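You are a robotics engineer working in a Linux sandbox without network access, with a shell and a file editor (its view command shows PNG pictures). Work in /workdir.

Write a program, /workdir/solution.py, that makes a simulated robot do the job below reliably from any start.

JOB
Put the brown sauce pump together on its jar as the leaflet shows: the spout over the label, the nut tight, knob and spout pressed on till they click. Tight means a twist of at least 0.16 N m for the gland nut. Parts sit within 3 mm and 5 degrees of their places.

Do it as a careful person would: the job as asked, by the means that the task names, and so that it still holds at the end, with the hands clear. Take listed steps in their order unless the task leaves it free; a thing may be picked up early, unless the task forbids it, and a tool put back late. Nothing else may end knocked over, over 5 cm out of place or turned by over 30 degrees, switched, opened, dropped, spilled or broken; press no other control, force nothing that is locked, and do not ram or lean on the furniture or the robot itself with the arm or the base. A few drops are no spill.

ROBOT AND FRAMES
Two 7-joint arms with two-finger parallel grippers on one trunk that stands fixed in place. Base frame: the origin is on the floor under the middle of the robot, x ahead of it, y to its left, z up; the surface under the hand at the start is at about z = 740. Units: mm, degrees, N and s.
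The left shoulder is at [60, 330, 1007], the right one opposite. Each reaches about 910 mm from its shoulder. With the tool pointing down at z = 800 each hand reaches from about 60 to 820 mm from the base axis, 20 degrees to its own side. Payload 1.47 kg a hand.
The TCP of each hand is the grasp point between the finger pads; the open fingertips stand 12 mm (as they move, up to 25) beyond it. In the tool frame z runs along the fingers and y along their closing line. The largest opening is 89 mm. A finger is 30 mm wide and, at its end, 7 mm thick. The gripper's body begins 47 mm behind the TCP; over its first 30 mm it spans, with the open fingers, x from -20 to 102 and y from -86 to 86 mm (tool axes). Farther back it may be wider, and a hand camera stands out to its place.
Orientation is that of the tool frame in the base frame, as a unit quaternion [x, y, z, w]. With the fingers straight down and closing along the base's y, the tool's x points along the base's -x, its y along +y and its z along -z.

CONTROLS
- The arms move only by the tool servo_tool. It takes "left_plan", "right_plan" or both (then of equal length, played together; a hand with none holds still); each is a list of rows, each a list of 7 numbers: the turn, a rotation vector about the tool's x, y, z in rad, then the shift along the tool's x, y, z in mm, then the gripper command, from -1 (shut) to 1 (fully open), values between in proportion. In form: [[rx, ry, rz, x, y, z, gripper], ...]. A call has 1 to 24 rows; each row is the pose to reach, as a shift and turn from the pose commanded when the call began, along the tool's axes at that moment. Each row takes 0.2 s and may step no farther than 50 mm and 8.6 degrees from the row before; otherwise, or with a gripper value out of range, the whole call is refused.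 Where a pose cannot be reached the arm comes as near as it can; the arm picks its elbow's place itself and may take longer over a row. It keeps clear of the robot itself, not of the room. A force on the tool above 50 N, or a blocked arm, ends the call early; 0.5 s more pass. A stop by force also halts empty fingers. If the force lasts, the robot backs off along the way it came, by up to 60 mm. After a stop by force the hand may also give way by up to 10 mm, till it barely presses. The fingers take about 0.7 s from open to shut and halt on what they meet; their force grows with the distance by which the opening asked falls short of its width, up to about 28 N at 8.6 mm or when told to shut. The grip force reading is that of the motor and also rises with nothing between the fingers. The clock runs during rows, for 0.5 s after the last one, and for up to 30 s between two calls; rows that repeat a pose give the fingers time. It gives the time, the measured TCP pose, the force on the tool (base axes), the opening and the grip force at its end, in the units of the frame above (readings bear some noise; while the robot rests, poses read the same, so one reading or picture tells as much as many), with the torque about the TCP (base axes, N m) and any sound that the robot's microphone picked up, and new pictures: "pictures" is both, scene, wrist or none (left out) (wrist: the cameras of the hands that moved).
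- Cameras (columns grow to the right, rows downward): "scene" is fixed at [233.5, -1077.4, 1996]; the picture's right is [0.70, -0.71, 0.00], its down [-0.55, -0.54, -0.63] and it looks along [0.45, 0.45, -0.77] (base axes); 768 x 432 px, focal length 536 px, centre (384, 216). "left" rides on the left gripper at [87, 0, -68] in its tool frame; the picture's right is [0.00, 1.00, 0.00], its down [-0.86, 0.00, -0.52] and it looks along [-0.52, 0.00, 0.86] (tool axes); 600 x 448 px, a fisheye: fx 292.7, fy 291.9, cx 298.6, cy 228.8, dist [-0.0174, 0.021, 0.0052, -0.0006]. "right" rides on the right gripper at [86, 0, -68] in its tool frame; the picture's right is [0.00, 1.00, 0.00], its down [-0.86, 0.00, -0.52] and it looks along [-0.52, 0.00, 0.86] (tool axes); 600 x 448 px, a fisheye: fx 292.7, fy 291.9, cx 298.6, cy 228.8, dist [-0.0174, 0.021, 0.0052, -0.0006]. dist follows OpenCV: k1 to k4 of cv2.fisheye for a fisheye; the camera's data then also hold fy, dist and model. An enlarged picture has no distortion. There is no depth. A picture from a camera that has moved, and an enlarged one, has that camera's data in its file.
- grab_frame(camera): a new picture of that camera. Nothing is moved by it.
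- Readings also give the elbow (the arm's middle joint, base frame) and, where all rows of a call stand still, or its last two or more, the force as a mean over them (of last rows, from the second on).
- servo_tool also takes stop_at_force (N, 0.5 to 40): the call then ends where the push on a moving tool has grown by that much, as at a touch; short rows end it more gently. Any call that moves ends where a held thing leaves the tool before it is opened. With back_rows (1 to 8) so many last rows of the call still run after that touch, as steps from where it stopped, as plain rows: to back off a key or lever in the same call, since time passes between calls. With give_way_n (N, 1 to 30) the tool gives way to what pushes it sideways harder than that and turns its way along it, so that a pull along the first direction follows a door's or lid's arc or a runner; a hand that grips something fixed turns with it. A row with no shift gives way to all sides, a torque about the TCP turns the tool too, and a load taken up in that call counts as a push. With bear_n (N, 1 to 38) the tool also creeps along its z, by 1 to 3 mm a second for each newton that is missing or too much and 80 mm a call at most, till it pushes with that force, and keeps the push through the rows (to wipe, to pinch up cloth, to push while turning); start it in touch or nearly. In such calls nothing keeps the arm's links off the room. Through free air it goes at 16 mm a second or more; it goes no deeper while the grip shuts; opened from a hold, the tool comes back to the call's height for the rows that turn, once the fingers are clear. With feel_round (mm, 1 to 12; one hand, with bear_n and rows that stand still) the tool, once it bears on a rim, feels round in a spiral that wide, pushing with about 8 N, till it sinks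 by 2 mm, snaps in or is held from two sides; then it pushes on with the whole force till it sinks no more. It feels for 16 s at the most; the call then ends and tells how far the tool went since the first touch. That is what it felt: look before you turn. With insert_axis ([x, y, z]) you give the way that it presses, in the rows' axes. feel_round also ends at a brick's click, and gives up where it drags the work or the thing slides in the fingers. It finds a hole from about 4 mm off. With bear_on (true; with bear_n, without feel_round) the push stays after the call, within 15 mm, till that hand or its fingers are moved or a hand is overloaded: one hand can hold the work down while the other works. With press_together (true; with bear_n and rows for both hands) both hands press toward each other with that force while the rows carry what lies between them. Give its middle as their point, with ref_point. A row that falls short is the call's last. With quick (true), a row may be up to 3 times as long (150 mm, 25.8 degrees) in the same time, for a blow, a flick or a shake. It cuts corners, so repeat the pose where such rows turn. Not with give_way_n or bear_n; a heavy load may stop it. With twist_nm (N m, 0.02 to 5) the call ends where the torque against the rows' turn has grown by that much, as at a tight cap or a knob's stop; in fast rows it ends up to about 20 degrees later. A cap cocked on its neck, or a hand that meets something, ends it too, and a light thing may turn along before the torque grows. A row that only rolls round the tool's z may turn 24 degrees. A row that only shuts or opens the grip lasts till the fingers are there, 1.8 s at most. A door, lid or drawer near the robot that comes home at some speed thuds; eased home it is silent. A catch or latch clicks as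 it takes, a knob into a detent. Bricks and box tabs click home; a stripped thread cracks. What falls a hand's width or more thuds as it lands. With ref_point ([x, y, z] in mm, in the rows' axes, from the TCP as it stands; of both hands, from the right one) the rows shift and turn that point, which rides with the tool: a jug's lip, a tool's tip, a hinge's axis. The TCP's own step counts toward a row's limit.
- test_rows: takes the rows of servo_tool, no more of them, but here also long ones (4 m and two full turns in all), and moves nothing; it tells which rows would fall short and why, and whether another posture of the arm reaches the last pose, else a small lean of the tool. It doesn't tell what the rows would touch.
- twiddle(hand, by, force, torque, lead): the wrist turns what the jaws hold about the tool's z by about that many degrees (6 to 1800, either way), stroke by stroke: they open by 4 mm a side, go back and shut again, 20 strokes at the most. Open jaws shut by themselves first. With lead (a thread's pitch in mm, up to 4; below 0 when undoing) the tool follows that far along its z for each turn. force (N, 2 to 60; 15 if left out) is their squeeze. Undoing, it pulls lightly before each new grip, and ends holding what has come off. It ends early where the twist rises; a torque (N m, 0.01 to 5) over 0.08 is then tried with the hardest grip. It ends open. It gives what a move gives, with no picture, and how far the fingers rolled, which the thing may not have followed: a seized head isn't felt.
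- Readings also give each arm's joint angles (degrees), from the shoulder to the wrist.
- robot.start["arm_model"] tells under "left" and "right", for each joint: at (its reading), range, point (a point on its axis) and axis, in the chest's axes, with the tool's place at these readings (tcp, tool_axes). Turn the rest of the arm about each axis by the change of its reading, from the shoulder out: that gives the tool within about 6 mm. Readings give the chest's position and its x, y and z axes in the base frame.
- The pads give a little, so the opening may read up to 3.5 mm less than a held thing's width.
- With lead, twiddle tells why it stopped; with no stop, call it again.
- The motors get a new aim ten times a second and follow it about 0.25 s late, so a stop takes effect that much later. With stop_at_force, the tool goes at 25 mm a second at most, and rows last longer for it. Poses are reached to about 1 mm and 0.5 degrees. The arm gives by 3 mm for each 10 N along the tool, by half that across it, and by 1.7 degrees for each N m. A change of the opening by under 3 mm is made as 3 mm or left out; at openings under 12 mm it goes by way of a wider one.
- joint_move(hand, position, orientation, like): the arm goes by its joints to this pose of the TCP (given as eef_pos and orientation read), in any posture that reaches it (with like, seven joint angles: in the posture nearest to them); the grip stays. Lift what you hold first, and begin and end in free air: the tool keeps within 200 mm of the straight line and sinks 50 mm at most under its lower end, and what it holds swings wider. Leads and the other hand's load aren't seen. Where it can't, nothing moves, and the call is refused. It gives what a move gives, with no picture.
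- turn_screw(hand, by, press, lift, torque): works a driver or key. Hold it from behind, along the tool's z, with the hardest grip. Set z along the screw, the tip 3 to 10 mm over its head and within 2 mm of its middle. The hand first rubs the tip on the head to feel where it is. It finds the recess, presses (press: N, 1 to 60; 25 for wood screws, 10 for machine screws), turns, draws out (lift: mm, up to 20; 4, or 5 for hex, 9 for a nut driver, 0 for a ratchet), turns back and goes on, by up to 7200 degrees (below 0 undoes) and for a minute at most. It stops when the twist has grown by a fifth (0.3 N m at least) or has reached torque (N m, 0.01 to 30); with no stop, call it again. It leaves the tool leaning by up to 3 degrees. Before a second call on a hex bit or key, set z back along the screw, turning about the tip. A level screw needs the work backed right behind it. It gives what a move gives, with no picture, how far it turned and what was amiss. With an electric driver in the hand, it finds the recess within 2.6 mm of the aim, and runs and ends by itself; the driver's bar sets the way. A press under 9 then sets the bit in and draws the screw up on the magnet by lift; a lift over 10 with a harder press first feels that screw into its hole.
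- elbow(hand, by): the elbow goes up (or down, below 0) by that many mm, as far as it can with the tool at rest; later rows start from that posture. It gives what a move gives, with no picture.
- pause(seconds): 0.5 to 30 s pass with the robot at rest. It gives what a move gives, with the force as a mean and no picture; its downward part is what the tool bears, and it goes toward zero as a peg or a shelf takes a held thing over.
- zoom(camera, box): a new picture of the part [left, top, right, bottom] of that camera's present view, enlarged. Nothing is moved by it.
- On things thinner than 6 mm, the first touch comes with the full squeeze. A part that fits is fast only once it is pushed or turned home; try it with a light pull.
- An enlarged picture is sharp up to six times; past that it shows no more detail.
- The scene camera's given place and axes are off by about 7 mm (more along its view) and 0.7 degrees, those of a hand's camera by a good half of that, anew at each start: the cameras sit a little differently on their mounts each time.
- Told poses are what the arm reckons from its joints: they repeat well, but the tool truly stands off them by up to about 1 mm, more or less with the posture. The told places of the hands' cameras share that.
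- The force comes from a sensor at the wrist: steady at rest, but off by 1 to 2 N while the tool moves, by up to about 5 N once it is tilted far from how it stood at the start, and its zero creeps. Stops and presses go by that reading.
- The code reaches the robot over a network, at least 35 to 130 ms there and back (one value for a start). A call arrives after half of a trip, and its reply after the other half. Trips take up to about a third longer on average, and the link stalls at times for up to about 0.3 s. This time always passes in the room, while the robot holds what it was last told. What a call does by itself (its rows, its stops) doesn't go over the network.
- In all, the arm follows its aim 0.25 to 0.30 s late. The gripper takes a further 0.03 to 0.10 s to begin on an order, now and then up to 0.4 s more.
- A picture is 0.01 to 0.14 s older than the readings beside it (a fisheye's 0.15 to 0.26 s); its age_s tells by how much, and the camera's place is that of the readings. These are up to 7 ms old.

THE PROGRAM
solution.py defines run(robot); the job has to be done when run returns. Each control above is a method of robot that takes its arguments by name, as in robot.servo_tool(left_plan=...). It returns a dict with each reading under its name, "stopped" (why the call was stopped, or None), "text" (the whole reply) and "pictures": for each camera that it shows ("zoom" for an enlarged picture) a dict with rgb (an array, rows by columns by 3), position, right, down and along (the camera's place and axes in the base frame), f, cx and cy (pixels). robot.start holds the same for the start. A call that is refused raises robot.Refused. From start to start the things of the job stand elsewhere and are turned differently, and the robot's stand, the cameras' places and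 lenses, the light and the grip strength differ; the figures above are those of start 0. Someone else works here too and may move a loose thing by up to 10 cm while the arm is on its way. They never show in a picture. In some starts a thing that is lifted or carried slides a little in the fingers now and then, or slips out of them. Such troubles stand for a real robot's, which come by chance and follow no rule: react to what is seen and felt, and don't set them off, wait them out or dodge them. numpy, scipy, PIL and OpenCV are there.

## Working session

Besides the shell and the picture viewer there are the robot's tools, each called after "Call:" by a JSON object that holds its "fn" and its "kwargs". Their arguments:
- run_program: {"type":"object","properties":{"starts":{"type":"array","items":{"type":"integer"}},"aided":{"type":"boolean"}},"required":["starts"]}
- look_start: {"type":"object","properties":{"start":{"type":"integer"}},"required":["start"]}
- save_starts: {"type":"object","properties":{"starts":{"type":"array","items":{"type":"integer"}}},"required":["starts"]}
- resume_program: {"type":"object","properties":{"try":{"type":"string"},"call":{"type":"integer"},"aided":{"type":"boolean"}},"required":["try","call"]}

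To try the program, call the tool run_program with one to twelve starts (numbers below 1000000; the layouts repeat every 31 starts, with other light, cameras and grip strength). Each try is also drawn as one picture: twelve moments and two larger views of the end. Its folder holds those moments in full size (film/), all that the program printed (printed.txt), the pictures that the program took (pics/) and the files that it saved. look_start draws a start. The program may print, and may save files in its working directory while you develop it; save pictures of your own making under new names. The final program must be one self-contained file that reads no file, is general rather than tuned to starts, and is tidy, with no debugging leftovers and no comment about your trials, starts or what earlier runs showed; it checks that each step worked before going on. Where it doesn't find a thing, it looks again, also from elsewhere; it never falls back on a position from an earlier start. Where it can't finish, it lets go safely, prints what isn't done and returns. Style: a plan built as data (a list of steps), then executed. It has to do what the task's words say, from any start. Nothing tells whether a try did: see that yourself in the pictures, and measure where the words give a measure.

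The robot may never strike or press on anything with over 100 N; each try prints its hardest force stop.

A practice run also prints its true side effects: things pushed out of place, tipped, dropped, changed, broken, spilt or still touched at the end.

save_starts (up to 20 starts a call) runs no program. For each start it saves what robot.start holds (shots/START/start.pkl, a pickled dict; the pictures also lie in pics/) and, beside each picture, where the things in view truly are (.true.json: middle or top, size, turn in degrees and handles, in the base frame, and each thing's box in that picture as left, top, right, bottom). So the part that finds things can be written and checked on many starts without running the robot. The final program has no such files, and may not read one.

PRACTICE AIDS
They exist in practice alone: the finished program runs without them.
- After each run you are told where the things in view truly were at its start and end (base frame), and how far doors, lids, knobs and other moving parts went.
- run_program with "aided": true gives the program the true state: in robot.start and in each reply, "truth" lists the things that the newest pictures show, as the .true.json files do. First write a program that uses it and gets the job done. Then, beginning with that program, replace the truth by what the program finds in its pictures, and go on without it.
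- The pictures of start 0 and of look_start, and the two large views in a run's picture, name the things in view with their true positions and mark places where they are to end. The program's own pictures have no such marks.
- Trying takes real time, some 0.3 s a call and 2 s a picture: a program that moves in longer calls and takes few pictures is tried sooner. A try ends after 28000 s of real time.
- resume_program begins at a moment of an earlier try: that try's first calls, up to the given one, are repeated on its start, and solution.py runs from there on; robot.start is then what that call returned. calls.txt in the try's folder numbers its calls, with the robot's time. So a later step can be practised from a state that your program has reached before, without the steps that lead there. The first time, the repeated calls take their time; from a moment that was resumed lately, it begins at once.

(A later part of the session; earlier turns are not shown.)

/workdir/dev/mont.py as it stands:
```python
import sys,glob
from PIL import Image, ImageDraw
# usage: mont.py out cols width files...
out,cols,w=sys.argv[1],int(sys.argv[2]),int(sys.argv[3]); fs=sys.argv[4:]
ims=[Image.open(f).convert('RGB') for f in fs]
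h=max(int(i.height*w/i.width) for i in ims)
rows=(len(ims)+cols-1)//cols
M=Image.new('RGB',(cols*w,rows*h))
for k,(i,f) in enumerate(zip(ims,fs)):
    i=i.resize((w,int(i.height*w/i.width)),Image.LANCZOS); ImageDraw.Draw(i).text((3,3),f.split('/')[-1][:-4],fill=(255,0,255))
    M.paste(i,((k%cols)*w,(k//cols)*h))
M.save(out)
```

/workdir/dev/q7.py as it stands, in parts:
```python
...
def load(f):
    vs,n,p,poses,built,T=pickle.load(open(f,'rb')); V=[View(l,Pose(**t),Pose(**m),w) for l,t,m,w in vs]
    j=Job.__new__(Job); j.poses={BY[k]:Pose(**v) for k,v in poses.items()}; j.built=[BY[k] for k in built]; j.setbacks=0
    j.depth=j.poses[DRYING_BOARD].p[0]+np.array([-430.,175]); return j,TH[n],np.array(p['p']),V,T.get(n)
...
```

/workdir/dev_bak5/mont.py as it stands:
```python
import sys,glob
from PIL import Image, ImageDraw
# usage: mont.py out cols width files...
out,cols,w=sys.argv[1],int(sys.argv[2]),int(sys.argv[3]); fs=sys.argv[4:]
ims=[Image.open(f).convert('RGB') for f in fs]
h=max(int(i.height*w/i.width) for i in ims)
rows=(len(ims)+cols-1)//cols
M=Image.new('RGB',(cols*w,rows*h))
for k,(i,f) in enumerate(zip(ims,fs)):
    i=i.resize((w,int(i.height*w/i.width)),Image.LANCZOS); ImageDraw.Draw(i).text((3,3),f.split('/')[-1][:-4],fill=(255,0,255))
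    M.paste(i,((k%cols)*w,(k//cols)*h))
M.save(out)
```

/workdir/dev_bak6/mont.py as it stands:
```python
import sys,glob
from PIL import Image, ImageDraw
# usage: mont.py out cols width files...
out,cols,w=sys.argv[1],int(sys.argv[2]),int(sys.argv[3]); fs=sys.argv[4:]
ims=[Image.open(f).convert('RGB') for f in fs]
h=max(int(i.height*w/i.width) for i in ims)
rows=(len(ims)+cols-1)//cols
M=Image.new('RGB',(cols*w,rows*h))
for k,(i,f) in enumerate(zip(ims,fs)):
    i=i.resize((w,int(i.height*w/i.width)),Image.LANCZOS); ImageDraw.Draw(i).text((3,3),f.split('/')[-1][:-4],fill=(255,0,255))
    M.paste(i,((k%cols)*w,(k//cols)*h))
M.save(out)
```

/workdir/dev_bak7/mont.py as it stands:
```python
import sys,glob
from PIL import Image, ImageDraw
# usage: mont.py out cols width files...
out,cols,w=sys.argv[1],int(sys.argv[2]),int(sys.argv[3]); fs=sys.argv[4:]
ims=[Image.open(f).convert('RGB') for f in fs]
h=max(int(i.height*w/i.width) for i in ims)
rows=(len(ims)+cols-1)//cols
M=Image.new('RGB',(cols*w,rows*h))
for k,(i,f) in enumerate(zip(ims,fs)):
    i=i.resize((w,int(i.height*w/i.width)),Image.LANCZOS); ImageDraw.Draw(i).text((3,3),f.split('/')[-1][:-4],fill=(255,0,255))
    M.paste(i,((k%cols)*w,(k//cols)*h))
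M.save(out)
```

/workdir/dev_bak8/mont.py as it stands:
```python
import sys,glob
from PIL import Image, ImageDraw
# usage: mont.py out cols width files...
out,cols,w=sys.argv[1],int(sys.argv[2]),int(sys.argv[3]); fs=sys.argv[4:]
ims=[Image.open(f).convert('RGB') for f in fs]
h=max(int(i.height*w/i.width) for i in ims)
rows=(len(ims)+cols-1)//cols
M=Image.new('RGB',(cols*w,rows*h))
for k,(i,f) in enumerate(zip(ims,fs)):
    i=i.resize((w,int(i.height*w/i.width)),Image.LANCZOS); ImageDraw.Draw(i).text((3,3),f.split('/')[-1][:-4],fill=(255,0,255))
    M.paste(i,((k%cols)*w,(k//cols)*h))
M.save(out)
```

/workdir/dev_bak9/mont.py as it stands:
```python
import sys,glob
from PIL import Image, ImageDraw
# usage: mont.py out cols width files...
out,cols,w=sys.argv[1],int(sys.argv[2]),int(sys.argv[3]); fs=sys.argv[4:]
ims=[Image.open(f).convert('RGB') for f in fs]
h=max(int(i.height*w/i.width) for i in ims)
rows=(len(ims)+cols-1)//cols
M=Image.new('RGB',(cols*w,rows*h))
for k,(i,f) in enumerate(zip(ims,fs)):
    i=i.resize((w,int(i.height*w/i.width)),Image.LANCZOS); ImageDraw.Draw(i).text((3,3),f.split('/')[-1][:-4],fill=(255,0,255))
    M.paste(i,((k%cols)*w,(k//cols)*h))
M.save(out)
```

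Call:
{"fn": "run_program", "kwargs": {"starts": [26,27,28,29,30,2001,3002,4003,5004,6005,7006,8007]}}

```text
start 26: the program ran to its end; ended at 1592 s after 840 calls; force stops 0; side effects: none; picture: runs/066_start26/film.png
truly, at the start (base frame, mm): brown sauce jar middle [594.0, 17.0, 787.0], turned 99.0 degrees; sauce pump lid middle [655.0, 280.0, 774.0], turned -90.0 degrees; barrel seal middle [483.0, -107.0, 765.0], turned -93.0 degrees; pump barrel middle [406.0, 250.0, 797.0], turned -124.0 degrees; valve ball middle [520.0, 250.0, 774.0], turned -90.0 degrees; pump spring middle [576.0, -237.0, 790.0], turned -93.0 degrees; pump plunger middle [666.0, -241.0, 795.0], turned -93.0 degrees; rod guide middle [479.0, -177.0, 768.0], turned -93.0 degrees; gland nut middle [557.0, -131.0, 780.0], turned -93.0 degrees; plunger knob middle [481.0, -245.0, 774.0], turned -93.0 degrees; pump spout middle [645.0, -130.0, 784.0], turned -93.0 degrees; blue peg board middle [579.0, -182.0, 761.0], turned -93.0 degrees; blue drying board middle [610.0, 300.0, 754.0], turned -90.0 degrees
truly, at the end (base frame, mm): brown sauce jar middle [395.0, 34.0, 787.0], turned -90.0 degrees; sauce pump lid middle [396.0, 32.0, 841.0], turned -90.0 degrees; pump plunger middle [418.0, 33.0, 873.0], turned -85.0 degrees; rod guide middle [418.0, 33.0, 874.0], turned -92.0 degrees; gland nut middle [418.0, 32.0, 867.0], turned -90.0 degrees; plunger knob middle [418.0, 33.0, 925.0], turned -96.0 degrees; pump spout middle [325.0, 32.0, 878.0], turned -90.0 degrees; blue drying board middle [610.0, 300.0, 754.0], turned -90.0 degrees; blue peg board middle [579.0, -182.0, 761.0], turned -93.0 degrees
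true the right camera: the rod guide is no longer in its place
lay the lid on the jar: the lid has slipped out of the fingers
hang the barrel in the seal: the barrel has slipped out of the fingers
set the nut on the neck: the gland nut has slipped out of the fingers
press the spout in: the spout has slipped out of the fingers
press the spout in: the hand met something above the spout
press the spout in: the hand met something above the spout
The pump is put together.

start 27: the program ran to its end; ended at 717 s after 446 calls; force stops 0; side effects: none; picture: runs/066_start27/film.png
truly, at the start (base frame, mm): brown sauce jar middle [540.0, 84.0, 787.0], turned -24.0 degrees; sauce pump lid middle [655.0, 280.0, 774.0], turned -90.0 degrees; barrel seal middle [511.0, -150.0, 765.0], turned -93.0 degrees; pump barrel middle [399.0, 253.0, 797.0], turned -23.0 degrees; valve ball middle [520.0, 250.0, 774.0], turned -90.0 degrees; pump spring middle [604.0, -281.0, 790.0], turned -93.0 degrees; pump plunger middle [693.0, -286.0, 795.0], turned -93.0 degrees; rod guide middle [507.0, -220.0, 768.0], turned -93.0 degrees; gland nut middle [585.0, -175.0, 780.0], turned -93.0 degrees; plunger knob middle [508.0, -288.0, 774.0], turned -93.0 degrees; pump spout middle [674.0, -175.0, 784.0], turned -93.0 degrees; blue peg board middle [607.0, -226.0, 761.0], turned -93.0 degrees; blue drying board middle [610.0, 300.0, 754.0], turned -90.0 degrees
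truly, at the end (base frame, mm): brown sauce jar middle [395.0, 37.0, 787.0], turned -89.0 degrees; sauce pump lid middle [396.0, 38.0, 841.0], turned -89.0 degrees; barrel seal middle [418.0, 39.0, 852.0], turned -90.0 degrees; pump barrel middle [418.0, 39.0, 815.0], turned -23.0 degrees; valve ball middle [418.0, 39.0, 770.0], turned -136.0 degrees; pump spring middle [418.0, 39.0, 794.0], turned -83.0 degrees; pump plunger middle [418.0, 39.0, 873.0], turned -94.0 degrees; rod guide middle [418.0, 39.0, 874.0], turned -72.0 degrees; gland nut middle [418.0, 38.0, 867.0], turned -89.0 degrees; plunger knob middle [418.0, 39.0, 925.0], turned -93.0 degrees; pump spout middle [325.0, 36.0, 878.0], turned -88.0 degrees; blue drying board middle [610.0, 300.0, 754.0], turned -90.0 degrees; blue peg board middle [607.0, -226.0, 761.0], turned -93.0 degrees
The pump is put together.

start 28: the program ran to its end; ended at 1110 s after 628 calls; force stops 0; side effects: none; picture: runs/066_start28/film.png
truly, at the start (base frame, mm): brown sauce jar middle [661.0, 220.0, 787.0], turned -122.0 degrees; sauce pump lid middle [705.0, 430.0, 774.0], turned -90.0 degrees; barrel seal middle [529.0, 54.0, 765.0], turned -101.0 degrees; pump barrel middle [427.0, 406.0, 797.0], turned -150.0 degrees; valve ball middle [570.0, 400.0, 774.0], turned -90.0 degrees; pump spring middle [602.0, -88.0, 790.0], turned -101.0 degrees; pump plunger middle [691.0, -106.0, 795.0], turned -101.0 degrees; rod guide middle [515.0, -15.0, 768.0], turned -101.0 degrees; gland nut middle [598.0, 20.0, 780.0], turned -101.0 degrees; plunger knob middle [507.0, -83.0, 774.0], turned -101.0 degrees; pump spout middle [686.0, 7.0, 784.0], turned -101.0 degrees; blue peg board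 middle [613.0, -34.0, 761.0], turned -101.0 degrees
truly, at the end (base frame, mm): brown sauce jar middle [373.0, 55.0, 787.0], turned -92.0 degrees; sauce pump lid middle [374.0, 56.0, 841.0], turned -92.0 degrees; pump plunger middle [396.0, 56.0, 873.0], turned -102.0 degrees; rod guide middle [396.0, 56.0, 874.0], turned -43.0 degrees; gland nut middle [396.0, 55.0, 867.0], turned -95.0 degrees; plunger knob middle [396.0, 56.0, 925.0], turned -102.0 degrees; pump spout middle [303.0, 58.0, 878.0], turned -92.0 degrees; blue drying board middle [660.0, 450.0, 754.0], turned -90.0 degrees
lay the lid on the jar: the lid has slipped out of the fingers
lay the lid on the jar: the lid has slipped out of the fingers
press the spout in: the spout has slipped out of the fingers
The pump is put together.

start 29: the program ran to its end; ended at 735 s after 439 calls; force stops 0; side effects: none; picture: runs/066_start29/film.png
truly, at the start (base frame, mm): brown sauce jar middle [601.0, 94.0, 787.0], turned -165.0 degrees; sauce pump lid middle [641.0, 293.0, 774.0], turned -86.0 degrees; barrel seal middle [543.0, -45.0, 765.0], turned -93.0 degrees; pump barrel middle [463.0, 565.0, 797.0], turned -36.0 degrees; valve ball middle [509.0, 254.0, 774.0], turned -86.0 degrees; pump spring middle [636.0, -175.0, 790.0], turned -93.0 degrees; pump plunger middle [726.0, -180.0, 795.0], turned -93.0 degrees; rod guide middle [539.0, -115.0, 768.0], turned -93.0 degrees; gland nut middle [617.0, -69.0, 780.0], turned -93.0 degrees; plunger knob middle [540.0, -183.0, 774.0], turned -93.0 degrees; pump spout middle [705.0, -69.0, 784.0], turned -93.0 degrees; blue drying board middle [595.0, 310.0, 754.0], turned -86.0 degrees; blue peg board middle [639.0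, -120.0, 761.0], turned -93.0 degrees
truly, at the end (base frame, mm): brown sauce jar middle [393.0, 34.0, 787.0], turned -90.0 degrees; sauce pump lid middle [394.0, 35.0, 841.0], turned -90.0 degrees; barrel seal middle [417.0, 35.0, 852.0], turned -60.0 degrees; pump barrel middle [417.0, 34.0, 815.0], turned -76.0 degrees; valve ball middle [417.0, 34.0, 770.0], turned -30.0 degrees; pump spring middle [417.0, 34.0, 794.0], turned -87.0 degrees; pump plunger middle [417.0, 35.0, 873.0], turned -93.0 degrees; rod guide middle [417.0, 35.0, 874.0], turned -39.0 degrees; gland nut middle [416.0, 35.0, 867.0], turned -93.0 degrees; plunger knob middle [417.0, 35.0, 925.0], turned -94.0 degrees; pump spout middle [323.0, 35.0, 878.0], turned -90.0 degrees; blue drying board middle [595.0, 310.0, 754.0], turned -86.0 degrees
The pump is put together.

start 30: the program ran to its end; ended at 819 s after 496 calls; force stops 0; side effects: none; picture: runs/066_start30/film.png
truly, at the start (base frame, mm): brown sauce jar middle [631.0, 124.0, 787.0], turned 11.0 degrees; sauce pump lid middle [655.0, 330.0, 774.0], turned -90.0 degrees; barrel seal middle [478.0, -115.0, 765.0], turned -80.0 degrees; pump barrel middle [419.0, 321.0, 797.0], turned -92.0 degrees; valve ball middle [520.0, 300.0, 774.0], turned -90.0 degrees; pump spring middle [599.0, -220.0, 790.0], turned -80.0 degrees; pump plunger middle [688.0, -204.0, 795.0], turned -80.0 degrees; rod guide middle [491.0, -183.0, 768.0], turned -80.0 degrees; gland nut middle [556.0, -121.0, 780.0], turned -80.0 degrees; plunger knob middle [508.0, -249.0, 774.0], turned -80.0 degrees; pump spout middle [642.0, -100.0, 784.0], turned -80.0 degrees; blue peg board middle [589.0, -166.0, 761.0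], turned -80.0 degrees
truly, at the end (base frame, mm): brown sauce jar middle [393.0, 35.0, 787.0], turned -89.0 degrees; sauce pump lid middle [392.0, 35.0, 841.0], turned -89.0 degrees; barrel seal middle [414.0, 36.0, 852.0], turned -82.0 degrees; pump barrel middle [414.0, 36.0, 815.0], turned -95.0 degrees; valve ball middle [414.0, 36.0, 770.0], turned -58.0 degrees; pump spring middle [415.0, 36.0, 794.0], turned -87.0 degrees; pump plunger middle [415.0, 36.0, 873.0], turned -79.0 degrees; rod guide middle [414.0, 36.0, 874.0], turned -80.0 degrees; gland nut middle [414.0, 35.0, 867.0], turned -74.0 degrees; plunger knob middle [415.0, 36.0, 925.0], turned -80.0 degrees; pump spout middle [321.0, 33.0, 878.0], turned -88.0 degrees; blue drying board middle [610.0, 350.0, 754.0], turned -90.0 degrees; blue peg board middle [589.0, -166.0, 761.0], turned -80.0 degrees
stand the jar ready: the hand met something above the jar
The pump is put together.

start 2001: the program ran to its end; ended at 1015 s after 720 calls; force stops 0; side effects: none; picture: runs/066_start2001/film.png
truly, at the start (base frame, mm): brown sauce jar middle [610.0, 170.0, 787.0], turned -144.0 degrees; sauce pump lid middle [705.0, 380.0, 774.0], turned -90.0 degrees; barrel seal middle [560.0, -52.0, 765.0], turned -91.0 degrees; pump barrel middle [386.0, 379.0, 797.0], turned 121.0 degrees; valve ball middle [570.0, 350.0, 774.0], turned -90.0 degrees; pump spring middle [659.0, -178.0, 790.0], turned -91.0 degrees; pump plunger middle [749.0, -179.0, 795.0], turned -91.0 degrees; rod guide middle [559.0, -122.0, 768.0], turned -91.0 degrees; gland nut middle [635.0, -72.0, 780.0], turned -91.0 degrees; plunger knob middle [563.0, -190.0, 774.0], turned -91.0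 degrees; pump spout middle [723.0, -68.0, 784.0], turned -91.0 degrees; blue peg board middle [659.0, -123.0, 761.0], turned -91.0 degrees
truly, at the end (base frame, mm): brown sauce jar middle [392.0, 32.0, 787.0], turned -90.0 degrees; sauce pump lid middle [392.0, 33.0, 841.0], turned -91.0 degrees; pump plunger middle [413.0, 33.0, 873.0], turned -94.0 degrees; rod guide middle [413.0, 33.0, 874.0], turned -88.0 degrees; gland nut middle [414.0, 32.0, 867.0], turned -96.0 degrees; plunger knob middle [413.0, 33.0, 925.0], turned -91.0 degrees; pump spout middle [321.0, 34.0, 878.0], turned -91.0 degrees; blue drying board middle [660.0, 400.0, 754.0], turned -90.0 degrees
drop the ball in the barrel: the ball does not sit in the fingers as it was taken
stand the plunger on the spring: the plunger has slipped out of the fingers
press the spout in: the spout does not go in
The pump is put together.

start 3002: the program ran to its end; ended at 802 s after 496 calls; force stops 0; side effects: none; picture: runs/066_start3002/film.png
truly, at the start (base frame, mm): brown sauce jar middle [594.0, 17.0, 787.0], turned 99.0 degrees; sauce pump lid middle [655.0, 280.0, 774.0], turned -90.0 degrees; barrel seal middle [483.0, -107.0, 765.0], turned -93.0 degrees; pump barrel middle [406.0, 250.0, 797.0], turned -124.0 degrees; valve ball middle [520.0, 250.0, 774.0], turned -90.0 degrees; pump spring middle [576.0, -237.0, 790.0], turned -93.0 degrees; pump plunger middle [666.0, -241.0, 795.0], turned -93.0 degrees; rod guide middle [479.0, -177.0, 768.0], turned -93.0 degrees; gland nut middle [557.0, -131.0, 780.0], turned -93.0 degrees; plunger knob middle [481.0, -245.0, 774.0], turned -93.0 degrees; pump spout middle [645.0, -130.0, 784.0], turned -93.0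 degrees; blue peg board middle [579.0, -182.0, 761.0], turned -93.0 degrees
truly, at the end (base frame, mm): brown sauce jar middle [396.0, 35.0, 787.0], turned -90.0 degrees; sauce pump lid middle [397.0, 37.0, 841.0], turned -90.0 degrees; barrel seal middle [419.0, 37.0, 852.0], turned -91.0 degrees; pump barrel middle [420.0, 37.0, 815.0], turned -122.0 degrees; valve ball middle [420.0, 37.0, 770.0], turned -97.0 degrees; pump spring middle [420.0, 37.0, 794.0], turned -86.0 degrees; pump plunger middle [420.0, 37.0, 873.0], turned -88.0 degrees; rod guide middle [420.0, 37.0, 874.0], turned 21.0 degrees; gland nut middle [419.0, 37.0, 867.0], turned -89.0 degrees; plunger knob middle [419.0, 37.0, 925.0], turned -93.0 degrees; pump spout middle [325.0, 36.0, 878.0], turned -90.0 degrees; blue drying board middle [610.0, 300.0, 754.0], turned -90.0 degrees; blue peg board middle [579.0, -182.0, 761.0], turned -93.0 degrees
true the right camera: the rod guide is no longer in its place
The pump is put together.

start 4003: the program ran to its end; ended at 882 s after 511 calls; force stops 0; side effects: none; picture: runs/066_start4003/film.png
truly, at the start (base frame, mm): brown sauce jar middle [682.0, -28.0, 787.0], turned 95.0 degrees; sauce pump lid middle [705.0, 230.0, 774.0], turned -90.0 degrees; barrel seal middle [520.0, -154.0, 765.0], turned -88.0 degrees; pump barrel middle [376.0, 303.0, 797.0], turned 0.0 degrees; valve ball middle [570.0, 200.0, 774.0], turned -90.0 degrees; pump spring middle [625.0, -275.0, 790.0], turned -88.0 degrees; pump plunger middle [715.0, -271.0, 795.0], turned -88.0 degrees; rod guide middle [523.0, -224.0, 768.0], turned -88.0 degrees; gland nut middle [596.0, -171.0, 780.0], turned -88.0 degrees; plunger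 knob middle [531.0, -291.0, 774.0], turned -88.0 degrees; pump spout middle [684.0, -162.0, 784.0], turned -88.0 degrees; blue drying board middle [660.0, 250.0, 754.0], turned -90.0 degrees; blue peg board middle [623.0, -220.0, 761.0], turned -88.0 degrees
truly, at the end (base frame, mm): brown sauce jar middle [396.0, 35.0, 787.0], turned -90.0 degrees; sauce pump lid middle [395.0, 35.0, 841.0], turned -91.0 degrees; pump plunger middle [417.0, 35.0, 873.0], turned -89.0 degrees; rod guide middle [417.0, 35.0, 874.0], turned -88.0 degrees; gland nut middle [417.0, 35.0, 867.0], turned -88.0 degrees; plunger knob middle [417.0, 35.0, 925.0], turned -88.0 degrees; pump spout middle [324.0, 37.0, 878.0], turned -92.0 degrees; blue peg board middle [623.0, -220.0, 761.0], turned -88.0 degrees; blue drying board middle [660.0, 250.0, 754.0], turned -90.0 degrees
set the nut on the neck: the gland nut does not sit in its place
The pump is put together.

start 5004: the program ran to its end; ended at 1133 s after 602 calls; force stops 0; side effects: none; picture: runs/066_start5004/film.png
truly, at the start (base frame, mm): brown sauce jar middle [588.0, 58.0, 787.0], turned -77.0 degrees; sauce pump lid middle [652.0, 337.0, 774.0], turned -90.0 degrees; barrel seal middle [483.0, -132.0, 765.0], turned -82.0 degrees; pump barrel middle [450.0, 416.0, 797.0], turned -85.0 degrees; valve ball middle [517.0, 307.0, 774.0], turned -90.0 degrees; pump spring middle [599.0, -243.0, 790.0], turned -82.0 degrees; pump plunger middle [689.0, -231.0, 795.0], turned -82.0 degrees; rod guide middle [493.0, -202.0, 768.0], turned -82.0 degrees; gland nut middle [560.0, -142.0, 780.0], turned -82.0 degrees; plunger knob middle [507.0, -268.0, 774.0], turned -82.0 degrees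; pump spout middle [648.0, -125.0, 784.0], turned -82.0 degrees; blue peg board middle [592.0, -188.0, 761.0], turned -82.0 degrees; blue drying board middle [607.0, 357.0, 754.0], turned -90.0 degrees
truly, at the end (base frame, mm): brown sauce jar middle [395.0, 34.0, 787.0], turned -90.0 degrees; sauce pump lid middle [395.0, 35.0, 841.0], turned -89.0 degrees; pump plunger middle [418.0, 36.0, 873.0], turned -81.0 degrees; rod guide middle [418.0, 36.0, 874.0], turned -63.0 degrees; gland nut middle [417.0, 36.0, 867.0], turned -81.0 degrees; plunger knob middle [418.0, 36.0, 925.0], turned -82.0 degrees; pump spout middle [324.0, 34.0, 878.0], turned -89.0 degrees; blue drying board middle [607.0, 357.0, 754.0], turned -90.0 degrees; blue peg board middle [592.0, -188.0, 761.0], turned -82.0 degrees
press the spout in: the spout has slipped out of the fingers
The pump is put together.

start 6005: the program ran to its end; ended at 1003 s after 627 calls; force stops 0; side effects: none; picture: runs/066_start6005/film.png
truly, at the start (base frame, mm): brown sauce jar middle [618.0, -14.0, 787.0], turned 87.0 degrees; sauce pump lid middle [705.0, 230.0, 774.0], turned -90.0 degrees; barrel seal middle [546.0, -210.0, 765.0], turned -90.0 degrees; pump barrel middle [498.0, 233.0, 797.0], turned -91.0 degrees; valve ball middle [570.0, 200.0, 774.0], turned -90.0 degrees; pump spring middle [646.0, -335.0, 790.0], turned -90.0 degrees; pump plunger middle [736.0, -336.0, 795.0], turned -90.0 degrees; rod guide middle [546.0, -280.0, 768.0], turned -90.0 degrees; gland nut middle [621.0, -230.0, 780.0], turned -90.0 degrees; plunger knob middle [550.0, -348.0, 774.0], turned -90.0 degrees; pump spout middle [710.0, -226.0, 784.0], turned -90.0 degrees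; blue peg board middle [646.0, -280.0, 761.0], turned -90.0 degrees; blue drying board middle [660.0, 250.0, 754.0], turned -90.0 degrees
truly, at the end (base frame, mm): brown sauce jar middle [395.0, 34.0, 787.0], turned -89.0 degrees; sauce pump lid middle [396.0, 35.0, 841.0], turned -89.0 degrees; pump plunger middle [418.0, 35.0, 873.0], turned -85.0 degrees; rod guide middle [419.0, 35.0, 874.0], turned -70.0 degrees; gland nut middle [418.0, 35.0, 867.0], turned -93.0 degrees; plunger knob middle [419.0, 35.0, 925.0], turned -84.0 degrees; pump spout middle [324.0, 33.0, 878.0], turned -89.0 degrees; blue peg board middle [646.0, -280.0, 761.0], turned -90.0 degrees; blue drying board middle [660.0, 250.0, 754.0], turned -90.0 degrees
press the spout in: the spout has slipped out of the fingers
The pump is put together.

start 7006: the program ran to its end; ended at 784 s after 481 calls; force stops 0; side effects: none; picture: runs/066_start7006/film.png
truly, at the start (base frame, mm): brown sauce jar middle [571.0, 136.0, 787.0], turned 135.0 degrees; sauce pump lid middle [647.0, 371.0, 774.0], turned -92.0 degrees; barrel seal middle [467.0, -86.0, 765.0], turned -76.0 degrees; pump barrel middle [448.0, 404.0, 797.0], turned 165.0 degrees; valve ball middle [511.0, 345.0, 774.0], turned -92.0 degrees; pump spring middle [594.0, -183.0, 790.0], turned -76.0 degrees; pump plunger middle [682.0, -162.0, 795.0], turned -76.0 degrees; rod guide middle [484.0, -154.0, 768.0], turned -76.0 degrees; gland nut middle [545.0, -87.0, 780.0], turned -76.0 degrees; plunger knob middle [505.0, -219.0, 774.0], turned -76.0 degrees; pump spout middle [630.0, -61.0, 784.0], turned -76.0 degrees; blue peg board middle [581.0, -130.0, 761.0], turned -76.0 degrees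; blue drying board middle [602.0, 392.0, 754.0], turned -92.0 degrees
truly, at the end (base frame, mm): brown sauce jar middle [387.0, 46.0, 787.0], turned -91.0 degrees; sauce pump lid middle [389.0, 44.0, 841.0], turned -91.0 degrees; barrel seal middle [410.0, 44.0, 852.0], turned -67.0 degrees; pump barrel middle [411.0, 43.0, 815.0], turned 151.0 degrees; valve ball middle [411.0, 43.0, 770.0], turned 25.0 degrees; pump spring middle [411.0, 43.0, 794.0], turned -76.0 degrees; pump plunger middle [411.0, 44.0, 873.0], turned -73.0 degrees; rod guide middle [411.0, 44.0, 874.0], turned -65.0 degrees; gland nut middle [411.0, 44.0, 867.0], turned -73.0 degrees; plunger knob middle [411.0, 44.0, 925.0], turned -76.0 degrees; pump spout middle [317.0, 46.0, 878.0], turned -91.0 degrees; blue drying board middle [602.0, 392.0, 754.0], turned -92.0 degrees
The pump is put together.

start 8007: the program ran to its end; ended at 874 s after 514 calls; force stops 0; side effects: none; picture: runs/066_start8007/film.png
truly, at the start (base frame, mm): brown sauce jar middle [714.0, 0.0, 787.0], turned -177.0 degrees; sauce pump lid middle [755.0, 230.0, 774.0], turned -90.0 degrees; barrel seal middle [567.0, -189.0, 765.0], turned -91.0 degrees; pump barrel middle [551.0, 347.0, 797.0], turned -118.0 degrees; valve ball middle [620.0, 200.0, 774.0], turned -90.0 degrees; pump spring middle [665.0, -316.0, 790.0], turned -91.0 degrees; pump plunger middle [755.0, -317.0, 795.0], turned -91.0 degrees; rod guide middle [566.0, -259.0, 768.0], turned -91.0 degrees; gland nut middle [642.0, -210.0, 780.0], turned -91.0 degrees; plunger knob middle [570.0, -327.0, 774.0], turned -91.0 degrees; pump spout middle [731.0, -207.0, 784.0], turned -91.0 degrees; blue peg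 board middle [666.0, -261.0, 761.0], turned -91.0 degrees
truly, at the end (base frame, mm): brown sauce jar middle [396.0, 35.0, 787.0], turned -90.0 degrees; sauce pump lid middle [397.0, 36.0, 841.0], turned -90.0 degrees; pump plunger middle [420.0, 37.0, 873.0], turned -88.0 degrees; rod guide middle [419.0, 37.0, 874.0], turned -90.0 degrees; gland nut middle [419.0, 36.0, 867.0], turned 6.0 degrees; plunger knob middle [419.0, 37.0, 925.0], turned -86.0 degrees; pump spout middle [325.0, 37.0, 878.0], turned -90.0 degrees; blue peg board middle [666.0, -261.0, 761.0], turned -91.0 degrees
The pump is put together.
```

```bash
cd /workdir; cat > dev/q21.py <<'E'
"""label picture and last picture of each try"""
import glob,json,sys,cv2,numpy as np
tiles=[]
for d in sorted(sum((glob.glob(f'/workdir/runs/{r}_*') for r in sys.argv[1:]),[])):
    Z=sorted(glob.glob(d+'/pics/*_zoom.json'),key=lambda f:int(f.split('/')[-1].split('_')[0])); J=[json.load(open(f)) for f in Z]
    down=[f for f,j in zip(Z,J) if abs(j['position'][2]-981)<4]
    row=[]
    for f in [Z[-1]]+down[-1:]:
        im=cv2.resize(cv2.imread(f[:-5]+'.png'),(200,200)); row.append(im)
    while len(row)<2: row.append(np.zeros((200,200,3),np.uint8))
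    lab=[f for f,j in zip(Z,J) if j['position'][0]<270 and abs(j['position'][2]-968)<5]
    row.append(cv2.resize(cv2.imread(lab[-1][:-5]+'.png'),(200,200)) if lab else np.zeros((200,200,3),np.uint8))
    t=np.hstack(row); cv2.putText(t,d.split('/')[-1],(2,14),0,0.5,(255,0,255),1); tiles.append(t)
while len(tiles)%3: tiles.append(0*tiles[0])
cv2.imwrite('/tmp/m1.png',np.vstack([np.hstack(tiles[i:i+3]) for i in range(0,len(tiles),3)]))
E
python3 dev/q21.py 065 066; ls runs/066_start2001/pics | grep png | tr '\n' ' '
```

```text
000_left.png 000_right.png 000_scene.png 003_left.png 007_right.png 012_zoom.png 016_zoom.png 019_zoom.png 023_zoom.png 027_zoom.png 030_zoom.png 037_zoom.png 040_zoom.png 044_zoom.png 047_zoom.png 051_zoom.png 054_zoom.png 062_zoom.png 065_zoom.png 089_zoom.png 093_zoom.png 096_zoom.png 101_zoom.png 115_zoom.png 117_zoom.png 135_zoom.png 140_zoom.png 161_zoom.png 163_zoom.png 165_zoom.png 182_zoom.png 187_zoom.png 199_zoom.png 201_zoom.png 203_zoom.png 215_zoom.png 219_zoom.png 229_zoom.png 234_zoom.png 236_zoom.png 238_zoom.png 250_zoom.png 254_zoom.png 271_zoom.png 273_zoom.png 275_zoom.png 286_zoom.png 290_zoom.png 304_left.png 308_right.png 311_zoom.png 315_right.png 318_zoom.png 321_zoom.png 324_zoom.png 327_zoom.png 340_zoom.png 342_zoom.png 344_zoom.png 358_zoom.png 361_zoom.png 372_zoom.png 374_zoom.png 376_zoom.png 378_zoom.png 398_zoom.png 401_zoom.png 411_zoom.png 413_zoom.png 415_zoom.png 425_zoom.png 428_zoom.png 443_zoom.png 446_zoom.png 449_zoom.png 460_zoom.png 462_zoom.png 464_zoom.png 481_zoom.png 485_zoom.png 502_zoom.png 504_zoom.png 506_zoom.png 514_zoom.png 522_zoom.png 527_zoom.png 538_zoom.png 549_zoom.png 561_zoom.png 570_zoom.png 579_zoom.png 584_zoom.png 595_zoom.png 600_zoom.png 612_zoom.png 623_zoom.png 634_zoom.png 645_zoom.png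 657_zoom.png 665_zoom.png 675_zoom.png 686_zoom.png 697_zoom.png 704_zoom.png 711_zoom.png 717_zoom.png 728_zoom.png 739_zoom.png 744_zoom.png 746_zoom.png 748_zoom.png 772_zoom.png 
```

View /tmp/m1.png

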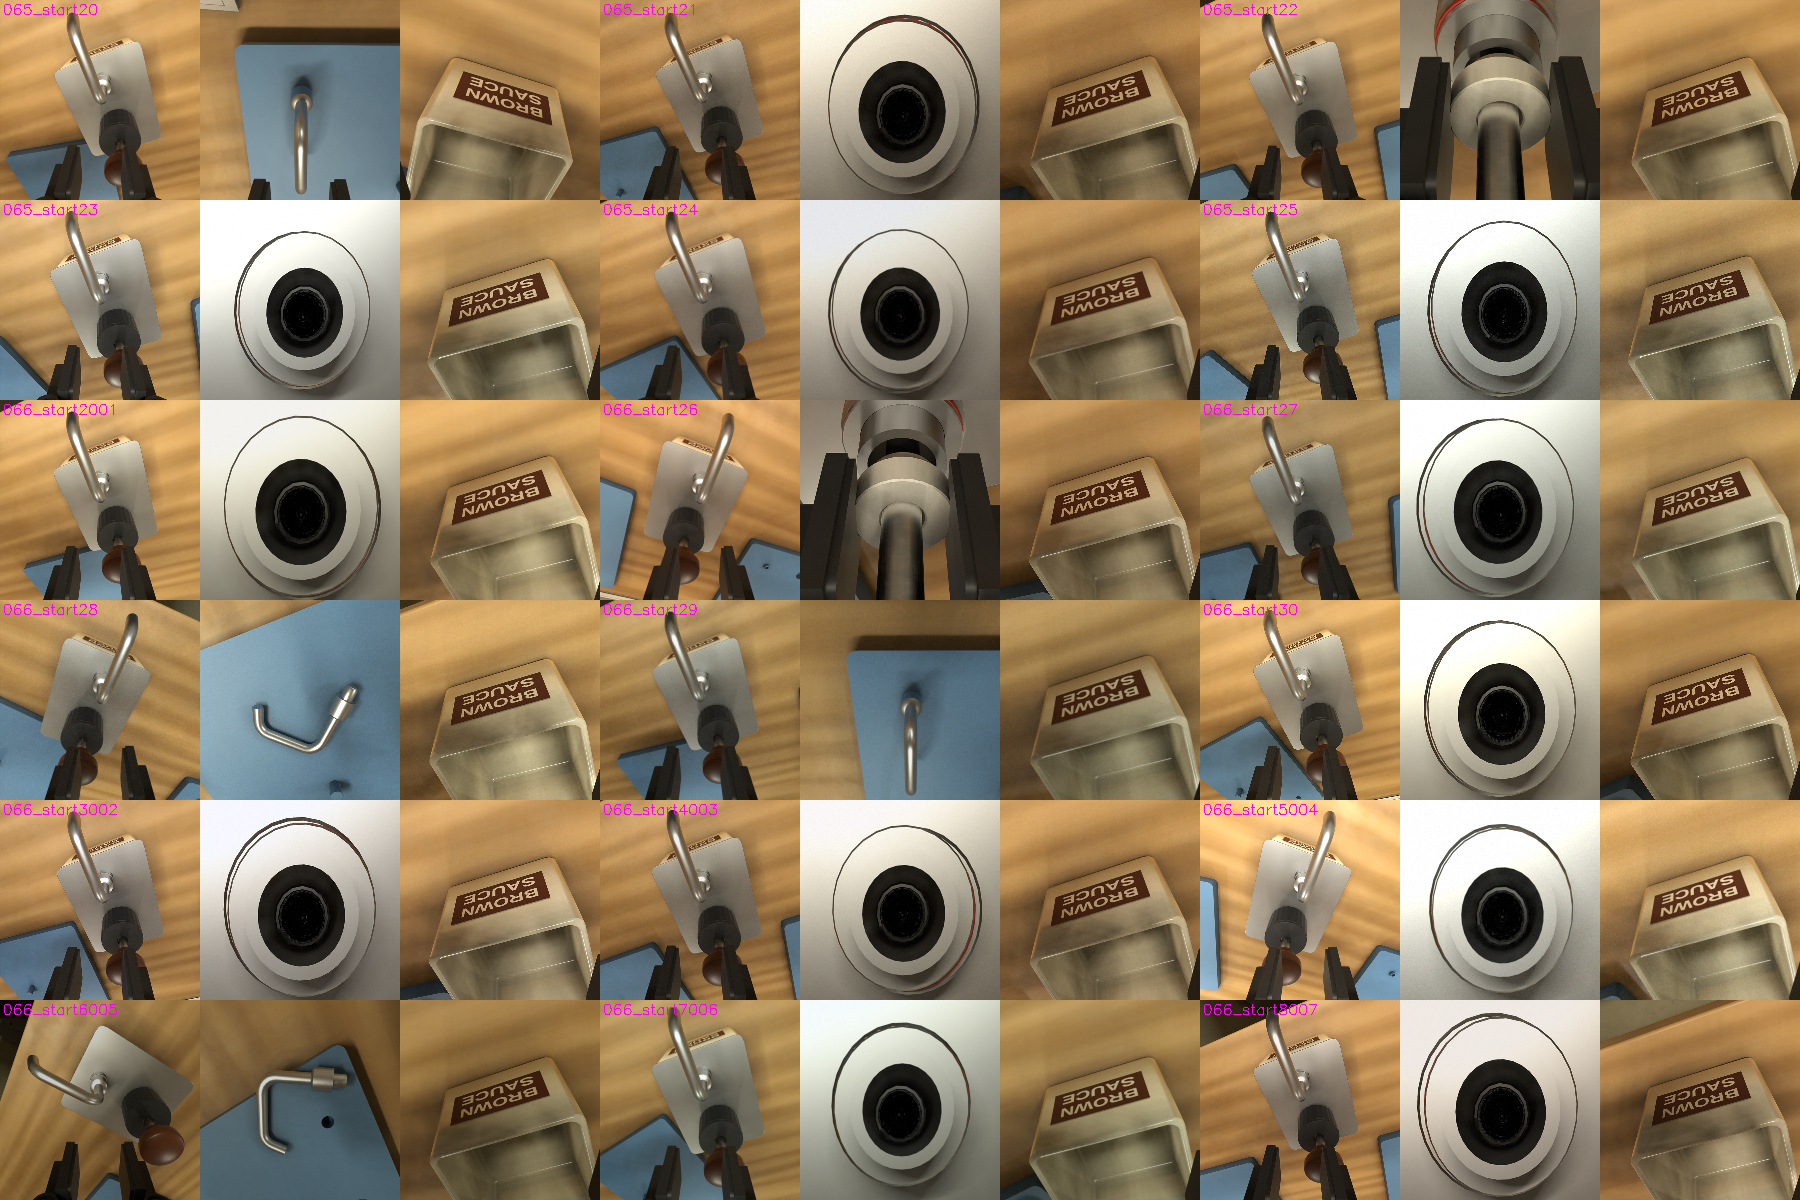

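```bash
cd /workdir; P=runs/066_start2001/pics; python3 dev/mont.py /tmp/m1.png 5 380 $P/{219,229,234,485,502,504,506,514,595,739,744,746,748}_zoom.png; python3 - <<'E'
import json
for n in (502,504,506,514,522,527,595,739,744,746,748):
    j=json.load(open(f'/workdir/runs/066_start2001/pics/{n}_zoom.json')); print(n,j['position'],j['along'])
E
```

```text
502 [404.2, 30.4, 1070.5] [-0.5111, 0.0114, -0.8595]
504 [404.2, 30.4, 1070.4] [-0.5111, 0.0113, -0.8595]
506 [404.2, 30.4, 1070.4] [-0.5111, 0.0113, -0.8595]
514 [438.1, 32.9, 1001.1] [-0.5365, -0.0014, -0.844]
522 [439.1, 32.6, 1000.0] [-0.5419, 0.0033, -0.8404]
527 [437.4, 30.9, 1000.7] [-0.5367, 0.013, -0.8437]
595 [438.9, 32.4, 1000.7] [-0.5365, 0.0096, -0.8439]
739 [436.5, 31.5, 1000.3] [-0.5376, 0.007, -0.8432]
744 [407.2, 32.2, 1068.6] [-0.5344, 0.0073, -0.8451]
746 [407.2, 32.2, 1068.7] [-0.5344, 0.0074, -0.8452]
748 [407.2, 32.2, 1068.7] [-0.5344, 0.0074, -0.8452]
```

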